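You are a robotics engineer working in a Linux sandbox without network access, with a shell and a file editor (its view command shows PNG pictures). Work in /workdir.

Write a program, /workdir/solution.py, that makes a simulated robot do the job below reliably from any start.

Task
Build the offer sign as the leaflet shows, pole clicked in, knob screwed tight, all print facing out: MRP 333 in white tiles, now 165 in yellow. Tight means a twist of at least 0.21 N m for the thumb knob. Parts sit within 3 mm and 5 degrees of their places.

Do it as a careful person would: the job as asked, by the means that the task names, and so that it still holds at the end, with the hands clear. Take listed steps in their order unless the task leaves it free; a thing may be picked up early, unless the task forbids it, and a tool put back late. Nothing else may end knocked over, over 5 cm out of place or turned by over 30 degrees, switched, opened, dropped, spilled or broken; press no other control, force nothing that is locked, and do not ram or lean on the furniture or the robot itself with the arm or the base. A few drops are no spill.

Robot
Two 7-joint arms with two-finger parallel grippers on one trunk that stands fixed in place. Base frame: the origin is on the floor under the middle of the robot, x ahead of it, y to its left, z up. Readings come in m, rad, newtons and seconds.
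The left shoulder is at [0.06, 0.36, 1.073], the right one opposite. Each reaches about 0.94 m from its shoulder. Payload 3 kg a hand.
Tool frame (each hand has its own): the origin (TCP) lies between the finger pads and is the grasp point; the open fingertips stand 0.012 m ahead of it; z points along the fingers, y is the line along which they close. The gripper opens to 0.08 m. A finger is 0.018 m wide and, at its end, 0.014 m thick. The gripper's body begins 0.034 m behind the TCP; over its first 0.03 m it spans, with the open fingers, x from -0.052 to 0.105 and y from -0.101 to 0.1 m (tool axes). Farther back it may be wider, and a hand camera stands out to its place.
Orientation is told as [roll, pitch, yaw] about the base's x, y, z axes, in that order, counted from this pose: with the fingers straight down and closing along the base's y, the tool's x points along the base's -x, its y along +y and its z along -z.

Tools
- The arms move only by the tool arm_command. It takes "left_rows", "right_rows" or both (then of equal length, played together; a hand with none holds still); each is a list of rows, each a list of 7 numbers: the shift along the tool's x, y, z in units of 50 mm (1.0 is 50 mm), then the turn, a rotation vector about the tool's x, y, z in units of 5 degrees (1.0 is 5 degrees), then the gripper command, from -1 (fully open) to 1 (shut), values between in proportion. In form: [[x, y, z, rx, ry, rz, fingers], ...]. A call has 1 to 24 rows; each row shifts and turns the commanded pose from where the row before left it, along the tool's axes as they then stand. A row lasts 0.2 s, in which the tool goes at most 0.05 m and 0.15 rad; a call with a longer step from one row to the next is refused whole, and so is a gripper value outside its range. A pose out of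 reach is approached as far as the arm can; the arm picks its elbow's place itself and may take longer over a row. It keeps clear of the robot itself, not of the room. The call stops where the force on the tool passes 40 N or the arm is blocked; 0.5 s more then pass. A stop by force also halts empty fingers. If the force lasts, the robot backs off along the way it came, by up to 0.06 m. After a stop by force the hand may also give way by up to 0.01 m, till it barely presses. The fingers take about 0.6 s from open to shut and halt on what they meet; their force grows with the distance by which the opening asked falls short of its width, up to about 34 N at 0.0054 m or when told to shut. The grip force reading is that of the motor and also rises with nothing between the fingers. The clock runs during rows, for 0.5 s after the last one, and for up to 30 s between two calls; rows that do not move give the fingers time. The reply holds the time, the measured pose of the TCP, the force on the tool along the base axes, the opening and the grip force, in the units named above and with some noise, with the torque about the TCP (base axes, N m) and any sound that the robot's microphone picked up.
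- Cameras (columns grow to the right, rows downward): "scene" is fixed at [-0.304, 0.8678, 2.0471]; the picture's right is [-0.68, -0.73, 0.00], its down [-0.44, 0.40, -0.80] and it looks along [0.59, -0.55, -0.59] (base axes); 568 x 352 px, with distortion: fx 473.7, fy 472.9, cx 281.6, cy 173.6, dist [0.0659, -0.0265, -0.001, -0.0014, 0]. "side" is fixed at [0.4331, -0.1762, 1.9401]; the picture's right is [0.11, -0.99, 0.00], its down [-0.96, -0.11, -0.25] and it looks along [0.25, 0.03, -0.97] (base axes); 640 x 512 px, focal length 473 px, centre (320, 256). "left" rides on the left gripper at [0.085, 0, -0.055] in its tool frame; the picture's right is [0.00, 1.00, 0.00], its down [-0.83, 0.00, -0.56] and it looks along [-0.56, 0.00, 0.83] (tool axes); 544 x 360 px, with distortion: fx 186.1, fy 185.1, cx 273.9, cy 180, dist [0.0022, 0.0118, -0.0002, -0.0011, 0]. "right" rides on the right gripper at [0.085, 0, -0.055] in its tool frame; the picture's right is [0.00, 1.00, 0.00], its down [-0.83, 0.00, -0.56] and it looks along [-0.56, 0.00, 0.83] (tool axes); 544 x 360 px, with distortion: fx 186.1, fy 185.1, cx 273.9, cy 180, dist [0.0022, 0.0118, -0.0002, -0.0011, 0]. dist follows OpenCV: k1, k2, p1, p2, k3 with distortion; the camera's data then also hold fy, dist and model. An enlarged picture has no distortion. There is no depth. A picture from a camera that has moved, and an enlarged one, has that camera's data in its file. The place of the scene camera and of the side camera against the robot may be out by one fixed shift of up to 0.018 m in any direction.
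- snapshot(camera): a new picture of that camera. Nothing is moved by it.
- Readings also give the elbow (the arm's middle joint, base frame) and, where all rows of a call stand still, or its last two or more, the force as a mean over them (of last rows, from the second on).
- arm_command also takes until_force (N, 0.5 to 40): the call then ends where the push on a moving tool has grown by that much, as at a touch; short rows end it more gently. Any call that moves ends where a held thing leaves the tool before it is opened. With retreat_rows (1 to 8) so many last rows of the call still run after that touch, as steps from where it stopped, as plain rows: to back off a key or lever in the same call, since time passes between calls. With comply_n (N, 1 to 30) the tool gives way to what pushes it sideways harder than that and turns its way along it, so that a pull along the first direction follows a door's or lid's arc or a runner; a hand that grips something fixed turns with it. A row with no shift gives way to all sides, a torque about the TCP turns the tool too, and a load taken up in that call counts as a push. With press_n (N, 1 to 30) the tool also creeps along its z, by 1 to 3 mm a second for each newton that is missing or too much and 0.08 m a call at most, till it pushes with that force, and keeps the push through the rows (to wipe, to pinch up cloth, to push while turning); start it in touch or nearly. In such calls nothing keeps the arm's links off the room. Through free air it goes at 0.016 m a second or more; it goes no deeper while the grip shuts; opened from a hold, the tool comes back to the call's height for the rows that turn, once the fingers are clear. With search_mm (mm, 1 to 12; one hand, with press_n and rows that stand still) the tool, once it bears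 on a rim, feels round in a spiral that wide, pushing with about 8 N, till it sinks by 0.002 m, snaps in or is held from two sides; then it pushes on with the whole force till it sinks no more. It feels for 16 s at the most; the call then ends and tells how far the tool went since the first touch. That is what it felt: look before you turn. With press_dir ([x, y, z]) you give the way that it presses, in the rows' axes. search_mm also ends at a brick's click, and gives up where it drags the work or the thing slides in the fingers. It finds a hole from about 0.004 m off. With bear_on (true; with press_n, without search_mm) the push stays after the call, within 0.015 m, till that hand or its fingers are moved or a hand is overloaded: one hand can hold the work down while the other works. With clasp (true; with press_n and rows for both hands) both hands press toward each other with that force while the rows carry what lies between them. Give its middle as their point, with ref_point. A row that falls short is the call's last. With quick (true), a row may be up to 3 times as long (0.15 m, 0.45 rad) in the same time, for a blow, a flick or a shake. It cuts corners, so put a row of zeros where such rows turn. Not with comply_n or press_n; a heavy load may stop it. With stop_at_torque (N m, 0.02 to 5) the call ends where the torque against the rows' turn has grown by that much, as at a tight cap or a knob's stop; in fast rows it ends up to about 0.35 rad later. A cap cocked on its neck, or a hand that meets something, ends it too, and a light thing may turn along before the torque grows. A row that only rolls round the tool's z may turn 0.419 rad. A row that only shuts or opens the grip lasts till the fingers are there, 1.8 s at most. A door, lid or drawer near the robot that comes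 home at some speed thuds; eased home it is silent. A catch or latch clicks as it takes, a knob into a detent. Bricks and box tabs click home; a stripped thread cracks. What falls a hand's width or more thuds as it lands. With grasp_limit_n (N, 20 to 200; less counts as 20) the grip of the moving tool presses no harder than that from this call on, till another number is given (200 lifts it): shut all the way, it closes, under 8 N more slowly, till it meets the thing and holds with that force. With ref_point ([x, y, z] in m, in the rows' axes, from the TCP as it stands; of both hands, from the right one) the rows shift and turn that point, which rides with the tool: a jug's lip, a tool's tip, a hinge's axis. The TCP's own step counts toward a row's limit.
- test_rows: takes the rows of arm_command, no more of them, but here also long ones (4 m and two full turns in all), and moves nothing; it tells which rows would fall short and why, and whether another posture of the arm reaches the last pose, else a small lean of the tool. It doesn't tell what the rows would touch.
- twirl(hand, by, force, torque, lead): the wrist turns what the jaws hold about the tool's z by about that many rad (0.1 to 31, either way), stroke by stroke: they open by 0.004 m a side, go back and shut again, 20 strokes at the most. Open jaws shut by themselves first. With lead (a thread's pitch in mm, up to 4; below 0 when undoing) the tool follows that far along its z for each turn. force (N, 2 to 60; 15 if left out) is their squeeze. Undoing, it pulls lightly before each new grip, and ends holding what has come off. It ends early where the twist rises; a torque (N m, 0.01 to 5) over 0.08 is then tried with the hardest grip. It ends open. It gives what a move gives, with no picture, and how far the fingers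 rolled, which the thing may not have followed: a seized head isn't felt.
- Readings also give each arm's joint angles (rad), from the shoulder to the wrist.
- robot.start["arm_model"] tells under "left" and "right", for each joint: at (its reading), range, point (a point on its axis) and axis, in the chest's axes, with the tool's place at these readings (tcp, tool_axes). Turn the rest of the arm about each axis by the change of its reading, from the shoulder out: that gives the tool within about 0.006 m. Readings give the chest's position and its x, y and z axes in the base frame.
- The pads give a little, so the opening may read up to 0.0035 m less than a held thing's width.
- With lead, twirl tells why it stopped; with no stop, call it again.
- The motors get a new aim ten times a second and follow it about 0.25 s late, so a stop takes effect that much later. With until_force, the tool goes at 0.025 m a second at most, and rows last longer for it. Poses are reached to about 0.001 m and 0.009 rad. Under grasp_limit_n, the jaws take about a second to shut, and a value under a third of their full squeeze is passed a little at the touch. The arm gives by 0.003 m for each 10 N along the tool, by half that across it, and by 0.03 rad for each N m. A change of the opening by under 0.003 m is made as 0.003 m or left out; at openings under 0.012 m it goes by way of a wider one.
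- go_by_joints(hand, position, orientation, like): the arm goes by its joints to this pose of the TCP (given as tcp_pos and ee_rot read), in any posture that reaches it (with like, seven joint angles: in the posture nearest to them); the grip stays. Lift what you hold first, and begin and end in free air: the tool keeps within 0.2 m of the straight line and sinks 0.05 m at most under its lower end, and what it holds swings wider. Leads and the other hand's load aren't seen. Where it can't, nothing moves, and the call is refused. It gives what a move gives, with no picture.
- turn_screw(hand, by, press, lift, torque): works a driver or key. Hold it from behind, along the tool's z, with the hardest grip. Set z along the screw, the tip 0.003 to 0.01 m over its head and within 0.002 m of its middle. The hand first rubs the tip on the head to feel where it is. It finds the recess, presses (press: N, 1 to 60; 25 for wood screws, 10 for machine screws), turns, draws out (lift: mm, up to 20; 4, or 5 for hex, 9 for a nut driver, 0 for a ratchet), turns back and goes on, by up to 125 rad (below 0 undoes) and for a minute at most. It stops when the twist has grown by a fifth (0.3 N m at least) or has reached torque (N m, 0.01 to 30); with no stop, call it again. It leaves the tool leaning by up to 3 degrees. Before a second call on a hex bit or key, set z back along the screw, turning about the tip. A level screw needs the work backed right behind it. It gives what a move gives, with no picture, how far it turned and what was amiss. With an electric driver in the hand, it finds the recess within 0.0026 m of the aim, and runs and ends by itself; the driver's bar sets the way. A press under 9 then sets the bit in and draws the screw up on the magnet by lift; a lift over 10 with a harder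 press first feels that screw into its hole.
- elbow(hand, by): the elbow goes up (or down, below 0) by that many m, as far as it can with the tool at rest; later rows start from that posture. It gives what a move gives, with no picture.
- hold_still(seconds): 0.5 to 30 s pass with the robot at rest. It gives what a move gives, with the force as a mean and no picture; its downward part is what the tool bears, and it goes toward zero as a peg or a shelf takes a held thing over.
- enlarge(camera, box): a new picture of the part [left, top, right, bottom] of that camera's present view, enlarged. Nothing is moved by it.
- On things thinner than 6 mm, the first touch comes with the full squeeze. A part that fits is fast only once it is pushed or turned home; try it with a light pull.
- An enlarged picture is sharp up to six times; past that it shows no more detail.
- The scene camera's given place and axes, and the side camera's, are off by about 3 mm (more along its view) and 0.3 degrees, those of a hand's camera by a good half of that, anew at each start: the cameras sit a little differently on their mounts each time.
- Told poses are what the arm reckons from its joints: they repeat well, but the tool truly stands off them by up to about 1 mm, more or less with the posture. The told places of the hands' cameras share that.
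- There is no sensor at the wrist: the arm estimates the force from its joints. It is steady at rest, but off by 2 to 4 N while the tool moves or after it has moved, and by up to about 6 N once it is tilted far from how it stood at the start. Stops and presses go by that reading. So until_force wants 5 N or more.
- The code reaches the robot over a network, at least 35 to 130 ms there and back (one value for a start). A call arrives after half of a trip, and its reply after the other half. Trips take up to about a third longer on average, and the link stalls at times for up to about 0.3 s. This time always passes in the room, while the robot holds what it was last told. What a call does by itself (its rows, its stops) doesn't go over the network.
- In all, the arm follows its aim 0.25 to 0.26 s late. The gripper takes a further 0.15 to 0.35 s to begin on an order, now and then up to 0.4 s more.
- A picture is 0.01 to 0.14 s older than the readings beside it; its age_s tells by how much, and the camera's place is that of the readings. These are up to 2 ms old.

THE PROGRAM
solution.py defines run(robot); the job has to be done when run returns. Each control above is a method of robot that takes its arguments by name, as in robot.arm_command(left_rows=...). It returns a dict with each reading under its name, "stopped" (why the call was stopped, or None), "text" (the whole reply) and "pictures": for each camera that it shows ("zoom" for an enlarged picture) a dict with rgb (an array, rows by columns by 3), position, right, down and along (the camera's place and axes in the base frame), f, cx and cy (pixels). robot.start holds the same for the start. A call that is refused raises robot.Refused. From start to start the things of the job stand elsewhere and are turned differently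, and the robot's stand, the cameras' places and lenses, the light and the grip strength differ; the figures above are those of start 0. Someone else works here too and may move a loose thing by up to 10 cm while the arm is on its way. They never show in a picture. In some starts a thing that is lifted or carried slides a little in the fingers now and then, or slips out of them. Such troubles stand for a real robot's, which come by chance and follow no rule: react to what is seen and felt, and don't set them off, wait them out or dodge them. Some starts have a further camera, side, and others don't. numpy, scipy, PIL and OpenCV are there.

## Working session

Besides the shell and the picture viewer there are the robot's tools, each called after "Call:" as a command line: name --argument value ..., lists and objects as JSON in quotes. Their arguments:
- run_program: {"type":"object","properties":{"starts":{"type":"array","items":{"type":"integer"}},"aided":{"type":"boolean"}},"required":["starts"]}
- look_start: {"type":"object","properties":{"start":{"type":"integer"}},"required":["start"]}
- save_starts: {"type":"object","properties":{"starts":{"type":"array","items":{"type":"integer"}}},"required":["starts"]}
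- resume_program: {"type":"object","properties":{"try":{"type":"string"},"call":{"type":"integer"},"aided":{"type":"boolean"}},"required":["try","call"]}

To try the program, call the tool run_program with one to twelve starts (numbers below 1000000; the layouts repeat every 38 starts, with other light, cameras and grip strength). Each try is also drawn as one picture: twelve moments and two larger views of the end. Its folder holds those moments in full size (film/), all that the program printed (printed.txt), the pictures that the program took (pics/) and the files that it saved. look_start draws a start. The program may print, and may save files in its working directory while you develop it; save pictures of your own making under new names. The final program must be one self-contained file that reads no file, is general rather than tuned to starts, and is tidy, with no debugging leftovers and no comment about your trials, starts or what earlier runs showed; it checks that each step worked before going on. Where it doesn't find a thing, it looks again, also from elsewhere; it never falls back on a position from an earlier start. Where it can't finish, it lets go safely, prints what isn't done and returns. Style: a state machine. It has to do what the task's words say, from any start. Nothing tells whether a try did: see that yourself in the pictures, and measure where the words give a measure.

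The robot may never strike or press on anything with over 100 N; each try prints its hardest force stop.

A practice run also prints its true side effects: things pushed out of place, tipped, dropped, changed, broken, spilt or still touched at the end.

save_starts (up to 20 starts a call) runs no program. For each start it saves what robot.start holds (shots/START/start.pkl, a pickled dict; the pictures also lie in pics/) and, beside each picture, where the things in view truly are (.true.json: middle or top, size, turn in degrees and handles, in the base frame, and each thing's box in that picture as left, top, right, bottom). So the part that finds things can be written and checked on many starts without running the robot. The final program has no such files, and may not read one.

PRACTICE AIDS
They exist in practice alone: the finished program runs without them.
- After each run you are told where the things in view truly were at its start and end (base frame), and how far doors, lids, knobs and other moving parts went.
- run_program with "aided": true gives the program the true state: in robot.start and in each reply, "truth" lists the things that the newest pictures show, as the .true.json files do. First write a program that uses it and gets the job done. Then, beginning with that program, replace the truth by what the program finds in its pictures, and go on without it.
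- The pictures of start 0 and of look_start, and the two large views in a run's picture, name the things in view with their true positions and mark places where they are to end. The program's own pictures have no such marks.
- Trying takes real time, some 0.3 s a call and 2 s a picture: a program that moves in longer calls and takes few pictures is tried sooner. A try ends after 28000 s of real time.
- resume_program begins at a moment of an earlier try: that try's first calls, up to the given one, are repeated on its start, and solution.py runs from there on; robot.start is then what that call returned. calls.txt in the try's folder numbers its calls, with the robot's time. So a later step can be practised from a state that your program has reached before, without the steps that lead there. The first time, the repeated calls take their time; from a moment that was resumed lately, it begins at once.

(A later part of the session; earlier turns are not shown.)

```bash
cd /workdir && ls && wc -l src/*.py
```

```text
build.py
dev
ed.py
mkres.py
mont.py
pics
runs
shots
solution.py
src
src_029
src_031
src_032
src_033
src_034
src_034a
src_036
start0
tab.py
v
    12 src/00_head.py
    99 src/10_geometry.py
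   173 src/20_shape.py
   220 src/30_parts.py
   335 src/40_vision.py
   160 src/43_fallen.py
    44 src/45_digits.py
   284 src/50_arm.py
   280 src/60_world.py
    97 src/65_grips.py
   258 src/67_plans.py
   327 src/70_eyes.py
   464 src/90_job.py
  2753 total
```

```bash
cd /workdir && cat src/50_arm.py src/60_world.py
```

```text
# ---------------------------------------------------------------------------
# The arms: reach, motion, grip and the hands' cameras.
# ---------------------------------------------------------------------------

class Setback(Exception):
    """A step did not go as it should."""


class NoWay(Setback):
    """An arm cannot get to where it is wanted."""


DOWN = np.diag([-1.0, 1.0, -1.0, 1.0])
FULL_OPENING, RELEASE = 0.08, 9 * MM
STIFFNESS = 2000.0
SIGHT = 20 * DEG
WRIST_LENGTH, WRIST_OFFSET, UPPER_ARM, FOREARM, ELBOW_CRANK = 0.207, 0.088, 0.3266, 0.3928, 0.215
TWIST_MIDDLE, TWIST_RANGE = 45 * DEG, 155 * DEG


def camera_pose(picture):
    pose = shift(*picture["position"])
    pose[:3, :3] = Rotation.from_matrix(np.c_[picture["right"], picture["down"], picture["along"]]).as_matrix()
    return pose


def swing_of(pose):
    """Rotation vector that swings the fingers from straight down to where they point."""
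    return unit(np.cross(-EZ, pose[:3, 2])) * math.acos(min(1.0, max(-1.0, -pose[2, 2])))


class Arm:
    def __init__(self, robot, side):
        start = robot.start
        self.robot, self.side = robot, side
        self.handedness = 1 if side == "left" else -1
        self.shoulder = np.array(start["chest position"]) + np.array(start["arm_model"][side]["point"][0])
        self.heard_snap, self.grip, self.failures = False, None, []
        self.read(start)
        self.aim, self.opening, self.easy_posture = self.pose, FULL_OPENING, self.joints
        picture = start["pictures"][side]
        self.told_mount = self.mount = invert(self.pose) @ camera_pose(picture)
        self.focal, self.centre = picture["f"], np.array([picture["cx"], picture["cy"]])
        self.picture_size = np.array(picture["rgb"].shape[1::-1])
        self.white = (1.0, 1.0, 1.0)
        self.rest = shift(0.38, self.handedness * 0.5, 1.16) @ DOWN

    def read(self, reply):
        side = self.side
        self.pose = shift(*reply[side + "_tcp_pos"]) @ DOWN
        self.pose[:3, :3] = Rotation.from_euler("xyz", reply[side + "_ee_rot"]).as_matrix() @ DOWN[:3, :3]
        self.gap, self.force = reply[side + "_finger_gap"], np.array(reply[side + "_wrist_force"])
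        self.joints = list(reply[side + "_joint angles"])
        self.heard_snap |= any(line.startswith("heard") and ("snap" in line or "click" in line)
                               for line in reply.get("text", "").splitlines())
        return reply

    def call(self, control, **arguments):
        try:
            return getattr(self.robot, control)(**arguments)
        except self.robot.Refused as refusal:
            raise Setback(f"{control} was refused: {refusal}") from None

    # Reach.  The first four also take stacks of poses.

    def wrist(self, pose):
        """The wrist's two joints: the one on the tool's axis, and the one that the forearm holds."""
        axis = pose[..., :3, 2]
        roll = pose[..., :3, 3] - WRIST_LENGTH * axis
        out = roll - self.shoulder
        return roll, roll - WRIST_OFFSET * unit(out - axis * np.sum(out * axis, axis=-1, keepdims=True))

    def spare_reach(self, pose):
        return UPPER_ARM + FOREARM - np.linalg.norm(self.wrist(pose)[1] - self.shoulder, axis=-1)

    def bearing(self, pose):
        out = pose[..., :3, 3] - WRIST_LENGTH * pose[..., :3, 2] - self.shoulder
        return np.arctan2(out[..., 1], out[..., 0])

    def twist(self, pose):
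        """How far the last joint stands from the middle of its range."""
        yaw = np.arctan2(-pose[..., 1, 0] - pose[..., 0, 1], pose[..., 1, 1] - pose[..., 0, 0])
        return wrapped(yaw - self.bearing(pose) + self.handedness * TWIST_MIDDLE)

    def reaches(self, pose, spare=0.012):
        return self.spare_reach(pose) > spare and abs(self.twist(pose)) < TWIST_RANGE

    def within_reach(self, pose, spare=0.02):
        """The pose, drawn level toward the shoulder as far as need be."""
        inward = unit((self.shoulder - pose[:3, 3]) * (1, 1, 0))
        for _ in range(6):
            pose = nudged(pose, inward * max(spare - self.spare_reach(pose), 0))
        return pose

    def forearm(self, pose):
        """Centres of balls that cover the wrist and the forearm, which bulges to the left."""
        roll, bend = self.wrist(pose)
        for _ in range(2):
            span = min(float(np.linalg.norm(bend - self.shoulder)), UPPER_ARM + FOREARM - 1e-4)
            out = unit(bend - self.shoulder)
            along = (UPPER_ARM ** 2 - FOREARM ** 2 + span ** 2) / (2 * span)
            elbow = self.shoulder + out * along + unit(EZ - out * out[2]) * math.sqrt(max(UPPER_ARM ** 2 - along ** 2, 0))
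            ahead = unit(bend - elbow)
            ahead = unit(ahead - ELBOW_CRANK * unit(EZ - ahead * ahead[2]))
            left = unit(np.cross(ahead, pose[:3, 2]))
            left *= math.copysign(1, left @ np.cross(EZ, ahead))
            bend = roll - WRIST_OFFSET * np.cross(pose[:3, 2], left)
        balls = np.array([(0, 0), (0, 0.07), (0.09, 0.06), (0.16, 0.04), (0.23, 0), (0.3, 0)])
        return np.vstack([roll, bend + balls @ (-ahead, left)])

    # Motion

    def turning(self, start, end):
        """A bound on the angle that the tool turns through on its way."""
        yaws = [self.twist(pose) + self.bearing(pose) for pose in (start, end)]
        swing = float(np.linalg.norm(swing_of(end) - swing_of(start)))
        return swing + abs(yaws[1] - yaws[0]) + 0.3 * abs(self.bearing(end) - self.bearing(start))

    def length(self, start, end):
        """A bound on how far a point of the hand goes on its way."""
        return distance(start, end) + 0.13 * self.turning(start, end)

    def path(self, start, end, shares):
        """Poses on the straight way; the tool turns the way round that its last joint allows."""
        swings, twists = (swing_of(start), swing_of(end)), (self.twist(start), self.twist(end))
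        poses = []
        for share in shares:
            pose = shift(*start[:3, 3] + (end[:3, 3] - start[:3, 3]) * share)
            pose = pose @ turn(swings[0] + (swings[1] - swings[0]) * share)
            twist = twists[0] + (twists[1] - twists[0]) * share
            poses.append(pose @ turn(EZ, twist - self.twist(pose @ DOWN)) @ DOWN)
        return poses

    def follow(self, poses, **options):
        """Runs through the poses, one in each row, and gives the last reply."""
        grip = 1 - 2 * self.opening / FULL_OPENING
        for first in range(0, len(poses), 24):
            batch = poses[first:first + 24]
            steps = [invert(start) @ end for start, end in zip([self.aim, *batch], batch)]
            rows = [[*step[:3, 3] / 0.05, *rotation_between(np.eye(4), step) / (5 * DEG), grip] for step in steps]
            reply = self.read(self.call("arm_command", **{self.side + "_rows": np.array(rows).tolist()}, **options))
            self.aim = batch[-1]
            halted = reply["stopped"] or not near(self.pose, self.aim, 8 * MM, 1.3 * DEG)
            if halted or not near(self.pose, self.aim, 2 * MM, DEG):
                self.aim = self.pose
            if halted:
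                break
        return reply

    def move(self, goal, stride):
        """Goes by a straight line, easing in and out."""
        rows = max(distance(self.aim, goal) / stride, self.turning(self.aim, goal) / 0.125)
        speeds = np.ones(math.ceil(rows + 1e-9))
        if rows > 1.5 and stride > 0.01:
            speeds = np.r_[0.5, np.ones(math.ceil(rows - 1)), 0.5]
        return self.follow(self.path(self.aim, goal, np.cumsum(speeds) / speeds.sum()))

    def go(self, *goals, stride=0.04):
        """A move through free air, from goal to goal; it has to arrive."""
        for goal in goals:
            slack = 1 if goal is goals[-1] else 2.5
            for _ in range(3):
                stopped = self.move(goal, stride)["stopped"]
                if stopped:
                    raise Setback(f"the {self.side} arm was stopped: {stopped}")
                if near(self.pose, goal, slack * 4 * MM, slack * 2.5 * DEG):
                    break
            else:
                raise NoWay(f"the {self.side} arm fell short")

    def contorted(self):
        return max(abs(angle) for angle in self.joints[:6:2]) > 1.9

    def unwind(self):
        """From near its rest, goes there by its joints and takes up its usual posture."""
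        self.read(self.call("go_by_joints", hand=self.side, position=self.rest[:3, 3].tolist(),
                            orientation=[0.0, 0.0, 0.0], like=self.easy_posture))
        self.aim = self.pose

    def creep(self, move, force=None, stride=0.004, **options):
        """Shifts the tool slowly.  With a force it stops at a touch; gives whether it did."""
        rows = math.ceil(np.linalg.norm(move) / stride + 1e-9)
        poses = [nudged(self.aim, np.array(move) * (row + 1) / rows) for row in range(rows)]
        return bool(self.follow(poses, **({"until_force": force} if force else {}), **options)["stopped"])

    def settle(self, goal, point=(0, 0, 0), within=0.35 * MM):
        """Trims the pose until the point, given in tool axes, is where the goal puts it."""
        for _ in range(5):
            rotation = rotation_between(self.pose, goal)
            askew = np.linalg.norm(rotation) > 0.6 * DEG
            if not askew and np.linalg.norm(carry(goal, point) - carry(self.pose, point)) < within:
                break
            rotation = rotation * askew
            miss = carry(goal, point) - carry(nudged(self.pose, rotation=rotation), point)
            self.go(nudged(self.aim, miss, rotation), stride=0.008)

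    def press(self, force, **options):
        """Presses straight down with so many newtons and keeps the push."""
        self.follow([self.aim] * 10, press_n=force, press_dir=(self.pose[:3, :3].T @ -EZ).tolist(), **options)

    def ease(self):
        """Takes back the push that the tool bears down with."""
        for _ in range(3):
            if self.force[2] < 5:
                break
            self.follow([raised(self.aim, self.force[2] / STIFFNESS)])
        self.aim = self.pose

    def rise(self, height=0.028):
        self.go(self.within_reach(raised(self.aim, height), 0.003), stride=0.012)

    def set_opening(self, opening):
        if opening != self.opening:
            self.opening = opening
            self.follow([self.aim])

    def open_a_little(self):
        self.set_opening(min(self.gap + RELEASE, FULL_OPENING))

    def empty(self):
        return self.gap < 1.5 * MM

    def holds(self):
        """Whether the fingers stand as far apart as their grip wants."""
        return abs(self.gap - self.grip.width) < min(2.5 * MM, self.grip.width / 2)

    def twirl(self, angle, squeeze, torque):
        """Screws in what is between the fingers and ends open.  Gives whether the torque was reached."""
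        reply = self.read(self.call("twirl", hand=self.side, by=angle, force=squeeze, torque=torque, lead=THREAD_PITCH))
        self.aim, self.opening = self.pose, self.gap
        return "rose to the torque" in (reply["stopped"] or "")

    # Camera

    def camera(self, pose=None):
        return (self.pose if pose is None else pose) @ self.mount

    def picture(self, left, top, right, bottom):
        """An enlarged View of a part of the camera's picture."""
        box = [int(round(value)) for value in (left, top, right, bottom)]
        picture = self.call("enlarge", camera=self.side, box=box)["pictures"]["zoom"]
        self.pose = camera_pose(picture) @ invert(self.told_mount)
        blockers = [(finger_shape(round(self.gap / MM)), self.pose)]
        return View(picture["rgb"], self.camera(), picture["f"], (picture["cx"], picture["cy"]), blockers, self.white)

    def viewpoint(self, target, span, slant, yaw):
        """The pose from which the camera, slanted from the upright, has the target so far ahead."""
        pose = turn(EZ, yaw) @ turn(EY, SIGHT - slant) @ DOWN
        return nudged(pose, target - carry(pose, self.mount[:3, 3] + span * np.array([-math.sin(SIGHT), 0, math.cos(SIGHT)])))

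    def faces(self, points):
        """Whether most of the points lie within the camera's picture."""
        local = carry(invert(self.camera()), points)
        return np.mean((self.focal * abs(local[:, :2]) < local[:, 2:] * self.picture_size / 2).all(axis=1)) > 0.7

    def look_at(self, points, margin=6 * MM, most=6.0):
        """The closest View that shows the points."""
        local = carry(invert(self.camera()), points)
        depth = np.maximum(local[:, 2:], 0.02)
        pixels, margin = self.centre + self.focal * local[:, :2] / depth, self.focal * margin / depth
        low = np.clip((pixels - margin).min(axis=0), 0, self.picture_size)
        high = np.clip((pixels + margin).max(axis=0), 0, self.picture_size)
        half = self.picture_size / 2 * max(((high - low) / self.picture_size).max(), 1 / most)
        middle = np.clip((low + high) / 2, half, self.picture_size - half)
        return self.picture(*(middle - half), *(middle + half))

    def calibrate(self):
        """Finds how the camera truly sits on the hand, and its white, from the look of the fingers."""
        marks = finger_marks(self.gap)
        views = [self.look_at(carry(self.pose, half), 9 * MM) for half in np.split(marks.points, 2)]
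        for view in views:
            view.blockers = []
        camera = views[0].camera
        match = fit(marks, self.pose, views, freedoms(camera, (3, 3, 5), (0.3, 0.3, 0.3)), pivot=camera[:3, 3], tries=20)
        if match.score < 0.6:
            return False
        self.mount = invert(match.pose) @ camera
        backs = [[(8.8 * MM, side * (self.gap / 2 + 12 * MM), z * MM) for z in range(-3, 7)] for side in (-1, 1)]
        white = np.median([view.sample(view.rgb, view.project(carry(match.pose, back))[0])
                           for view, back in zip(views, backs)], axis=(0, 1))
        self.white = np.maximum(white, 40) / 190
        return True


# ---------------------------------------------------------------------------
# The world as it is believed to be, and free ways through it.
# ---------------------------------------------------------------------------

SAFE_GAP, ARM_GAP, FOREARM_RADIUS = 14 * MM, 45 * MM, 0.06


class Thing:
    """Something that stands on its own, sits in a seat of another thing, or is held by an arm."""

    def __init__(self, name, shape):
        self.name, self.shape = name, shape
        self.base = self.seat = self.offset = self.digit = None
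        self.sure = self.fast = self.fallen = False
        self.misses, self.sightings = 0, []

    @property
    def root(self):
        return self.base.root if isinstance(self.base, Thing) else self

    @property
    def known(self):
        return self.root.offset is not None

    @property
    def pose(self):
        return self.offset if self.base is None else self.base.pose @ self.offset

    @pose.setter
    def pose(self, pose):
        self.offset = pose if self.base is None else invert(self.base.pose) @ pose

    @property
    def body(self):
        return self.shape, self.pose

    @property
    def corners(self):
        return carry(self.pose, self.shape.corners)

    @property
    def middle(self):
        return carry(self.pose, self.shape.middle)

    @property
    def lift(self):
        """How far it has to be drawn straight up to come free."""
        return (self.seat.entry if self.seat else SLOT_DEPTH * MM if self.shape in CARDS else 8 * MM) + 5 * MM

    def edges_near(self, point, reach):
        """A few points of those edges that are within reach of the point."""
        points = carry(self.pose, self.shape.points)
        return points[thinned(np.flatnonzero(np.linalg.norm(points - point, axis=1) < reach), 30)]

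    def doubtful(self, pose):
        """Whether it has seemed to lie there again and again, and could never be picked up."""
        return sum(np.linalg.norm(carry(pose, self.shape.middle) - each) < 0.015 for each in self.sightings) >= 3

    def attach(self, base, offset, seat=None):
        self.base, self.offset, self.seat = base, offset, seat
        self.sure, self.fast = True, False

    def lose(self):
        """Keeps the pose only as a hint of where to look."""
        self.attach(None, self.pose)
        self.sure, self.fallen = False, True


class Seat:
    """A place on a base for a part of one shape, whose tip enters it so many mm above its end."""

    def __init__(self, base, shape, offset, entry, tip=(0, 0, 0)):
        self.base, self.shape, self.entry, self.tip = base, shape, entry * MM, np.array(tip) * MM
        self.offsets = [offset @ spin for spin in spins_of(shape)]

    @property
    def mouth(self):
        return carry(self.base.pose, carry(self.offsets[0], self.tip) + self.entry * EZ)

    def goal(self, offset):
        """Where the part is to end; a tilt of the base counts only for the place of the mouth."""
        return righted(self.base.pose, self.mouth) @ offset

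    def nearest(self, offset):
        return min(self.offsets, key=lambda each: angle_between(each, offset))

    def misfit(self, offset):
        """How far a part with this offset stands beside its seat, above it, and tilted or turned in it."""
        error = invert(self.nearest(offset)) @ offset
        move = carry(error, self.shape.middle) - self.shape.middle
        angle = tilt_of(error) if self.shape is KNOB else angle_between(np.eye(4), error)
        return math.hypot(*move[:2]), move[2], angle


class World:
    def __init__(self, arms):
        self.arms = arms
        self.station, self.rack = Thing("station", STATION), Thing("tile rack", RACK)
        self.holder, self.foot = Thing("parts holder", HOLDER), Thing("foot", FOOT)
        self.pole, self.frame, self.knob = Thing("pole", POLE), Thing("frame", FRAME), Thing("knob", KNOB)
        self.plate, self.disc = Thing("name plate", PLATE), Thing("disc", DISC)
        self.tiles = [Thing("white tile", WHITE_TILE) for _ in RACK_WHITE]
        self.tiles += [Thing("yellow tile", YELLOW_TILE) for _ in RACK_YELLOW]
        self.things = [self.station, self.rack, self.holder, self.foot, self.pole, self.frame, self.knob,
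                       self.plate, self.disc, *self.tiles]
        stored = [(tile, self.rack, place) for tile, place in zip(self.tiles, RACK_WHITE + RACK_YELLOW)]
        stored += [(self.plate, self.holder, HOLDER_PLATE), (self.disc, self.holder, HOLDER_DISC),
                   (self.pole, self.holder, HOLDER_POLE)]
        for part, base, place in stored:
            part.attach(base, at(place), Seat(base, part.shape, at(place), SOCKET_DEPTH if part is self.pole else SLOT_DEPTH))

    def bare_place(self, shape, pose):
        """A place on the table, as a seat."""
        return Seat(self.station, shape, invert(self.station.pose) @ pose, 0.0)

    def clear_for(self, part, pose, *but):
        """Whether a part at this pose would stand clear of the other things."""
        return clearance([(part.shape, pose)], self.bodies(part, *but), 5 * MM) == 5 * MM

    def set_in(self, part, seat, offset):
        if seat.base is self.station:
            part.attach(None, seat.goal(offset))
            part.fallen = True
        else:
            part.attach(seat.base, seat.offsets[0] if part is self.pole else offset, seat)

    def true_up(self):
        """Takes each part to sit true in its seat.  The foot follows what was last seen of the frame on it."""
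        if self.frame.root is self.foot:
            place = carry(self.frame.pose, np.array(KNOB_ON_FRAME) * MM)
            self.foot.pose = standing((*place[:2], self.foot.pose[2, 3]), heading_of(self.frame.pose))
        for thing in self.things:
            if thing.seat:
                thing.offset = thing.seat.nearest(thing.offset)

    @contextmanager
    def supposing(self):
        """Undoes, on leaving, all that was changed in the world."""
        saved = [dict(vars(thing)) for thing in self.things]
        try:
            yield
        finally:
            for thing, state in zip(self.things, saved):
                vars(thing).update(state)

    def occupant(self, seat):
        return next((thing for thing in self.things if thing.seat is seat), None)

    def load_of(self, arm):
        return next((thing for thing in self.things if thing.base is arm), None)

    def other(self, arm):
        return next(other for other in self.arms if other is not arm)

    def family(self, root):
        return [thing for thing in self.things if thing.root is root]

    def whole(self, root):
        """The shape of a thing together with all that sits in it."""
        shape = Shape()
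        for thing in self.family(root):
            pose, link = np.eye(4), thing
            while link is not root:
                pose, link = link.offset @ pose, link.base
            shape.add(thing.shape, pose)
        return shape

    def bodies(self, *but):
        return [thing.body for thing in self.things if thing.known and thing not in but]

    def table_spots(self, rights, backs):
        """Points of the table top, given in m to the right of and behind the middle of the station."""
        return carry(self.station.pose, [(right, back, 0.0) for right, back in product(rights, backs)])

    def arm_bodies(self, arm, pose, opening, *but):
        load = self.load_of(arm)
        bodies = [(finger_shape(round(opening / MM)), pose), (HAND, pose)]
        return bodies + ([(load.shape, pose @ load.offset)] if load and load not in but else [])

    def lowest(self, arm, pose):
        return min(carry(place, shape.corners)[:, 2].min() for shape, place in self.arm_bodies(arm, pose, arm.gap))

    def room(self, arm, pose, opening, *but):
        """The least clearance of the arm and its load at a pose, up to the safe gap."""
        obstacles = self.bodies(self.load_of(arm), *but)
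        forearm = arm.forearm(pose)
        least = min([shape.nearest(place, forearm, SAFE_GAP + FOREARM_RADIUS) - FOREARM_RADIUS
                     for shape, place in obstacles], default=SAFE_GAP)
        return clearance(self.arm_bodies(arm, pose, opening, *but), obstacles, least)

    def leeway(self, arm, pose, opening):
        """Like room, but the other arm counts too, and has to be given a wider berth."""
        other = self.other(arm)
        hands = self.arm_bodies(arm, pose, opening), self.arm_bodies(other, other.pose, other.gap)
        forearms = arm.forearm(pose), other.forearm(other.pose)
        apart = min(ARM_GAP, np.linalg.norm(forearms[0][:, None] - forearms[1], axis=2).min() - 2 * FOREARM_RADIUS)
        for hand, forearm in zip(hands, forearms[::-1]):
            for shape, place in hand:
                apart = shape.nearest(place, forearm, apart + FOREARM_RADIUS) - FOREARM_RADIUS
        return min(self.room(arm, pose, opening), clearance(*hands, apart) + SAFE_GAP - ARM_GAP)

    def hazard(self, arm, way):
        """How much harm it would do if the load fell on this way: more from higher up, and near the table's edge."""
        load, back = self.load_of(arm), invert(self.station.pose)
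        middles = np.array([carry(back @ pose @ load.offset, load.shape.middle) for pose in way])
        risks = middles[:, 2] + 4 * np.maximum(TABLE_FRONT * MM + 0.07 - middles[:, 1], 0)
        return (risks[1:] + risks[:-1]) @ [arm.length(*leg) + 0.02 for leg in zip(way, way[1:])]

    def route(self, arm, goal):
        """The poses by which the arm gets to the goal without touching anything.  A load is kept low."""
        start, opening, known = arm.aim, max(arm.opening, arm.gap), {}
        ends = [(pose, self.leeway(arm, pose, opening) - 2 * MM) for pose in (start, goal)]
        least_spare = min(0.006, arm.spare_reach(start), arm.spare_reach(goal)) - MM

        def free(pose):
            need = min(SAFE_GAP - 2 * MM, *(room + 0.2 * distance(pose, end) for end, room in ends))
            return self.leeway(arm, pose, opening) >= need

        def passable(first, second):
            key = first.tobytes() + second.tobytes()
            if key not in known:
                count = math.ceil(arm.length(first, second) / 0.016 + 1e-9)
                poses = arm.path(first, second, (np.arange(count) + 1) / count)
                known[key] = all(arm.spare_reach(pose) > least_spare for pose in poses) and all(
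                    free(pose) for offset in (2, 0, 1, 3) for pose in poses[offset::4])
            return known[key]

        ways = [[start, *vias, goal] for vias in detours(arm, start, goal)]
        if self.load_of(arm):
            ways = sorted(ways + [[start, *vias, goal] for vias in low_detours(arm, start, goal)], key=partial(self.hazard, arm))
        for way in ways:
            legs = list(zip(way, way[1:]))
            if all(passable(*leg) for leg in (legs[0], *legs[:0:-1])):
                return way[1:]
        return explored_way(arm, start, goal, passable)


def detours(arm, start, goal):
    """Ways from start to goal, the plainest first."""
    yield []
    top = max(start[2, 3], goal[2, 3])
    for back, rise in product((0.0, 0.07, 0.15), (0.0, 0.04, 0.08, 0.13, 0.19)):
        ends = [arm.within_reach(nudged(pose, (-back, 0, top + rise - pose[2, 3]))) for pose in (start, goal)]
        yield [via for via, end in zip(ends, (start, goal)) if distance(via, end) > 4 * MM]
        if rise and arm.length(*ends) > 0.15:
            halfway = arm.path(*ends, [0.5])[0]
            yield [ends[0], arm.within_reach(nudged(halfway, (-0.12, 0, 0.03))), ends[1]]


def low_detours(arm, start, goal):
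    """Ways that rise only a little at the start, and come up to the goal from before or beside it."""
    aside = math.copysign(1, start[1, 3] - goal[1, 3])
    firsts = [(0, 0, rise) for rise in (0.02, 0.04, 0.07, 0.1, 0.14)]
    lasts = [(-back, aside * side, rise) for back, side in ((0, 0), (0.04, 0), (0.03, 0.08), (0, 0.15)) for rise in (0, 0.03)]
    firsts, lasts = ([[]] + [[arm.within_reach(nudged(pose, move), 0.008)] for move in moves if any(move)]
                     for pose, moves in ((start, firsts), (goal, lasts)))
    return [first + last for first, last in product(firsts, lasts)]


def explored_way(arm, start, goal, passable):
    """Grows random branches from both ends until two of them meet, and then leaves out what it can."""
    chance, trees = np.random.default_rng(0), ([[start]], [[goal]])
    for side in (0, 1) * 250:
        branch, other = (tree[chance.integers(len(tree))] for tree in (trees[side], trees[1 - side]))
        step = chance.uniform(0.02, 0.12)
        pose = arm.path(branch[-1], other[-1], [chance.uniform(-step, 4 * step) * chance.integers(2)])[0]
        pose = arm.within_reach(nudged(pose, chance.normal((-0.2, 0, 0.3), 0.6) * step), 0.008)
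        if passable(branch[-1], pose):
            trees[side].append(branch + [pose])
            other = min(trees[1 - side], key=lambda each: arm.length(each[-1], pose))
            if passable(pose, other[-1]):
                way = (branch + [pose] + other[::-1])[::1 - 2 * side]
                for via in way[1:-1]:
                    index = next(index for index, each in enumerate(way) if each is via)
                    if passable(way[index - 1], way[index + 1]):
                        del way[index]
                return way[1:]
    raise NoWay(f"the {arm.side} arm has no free way")
```

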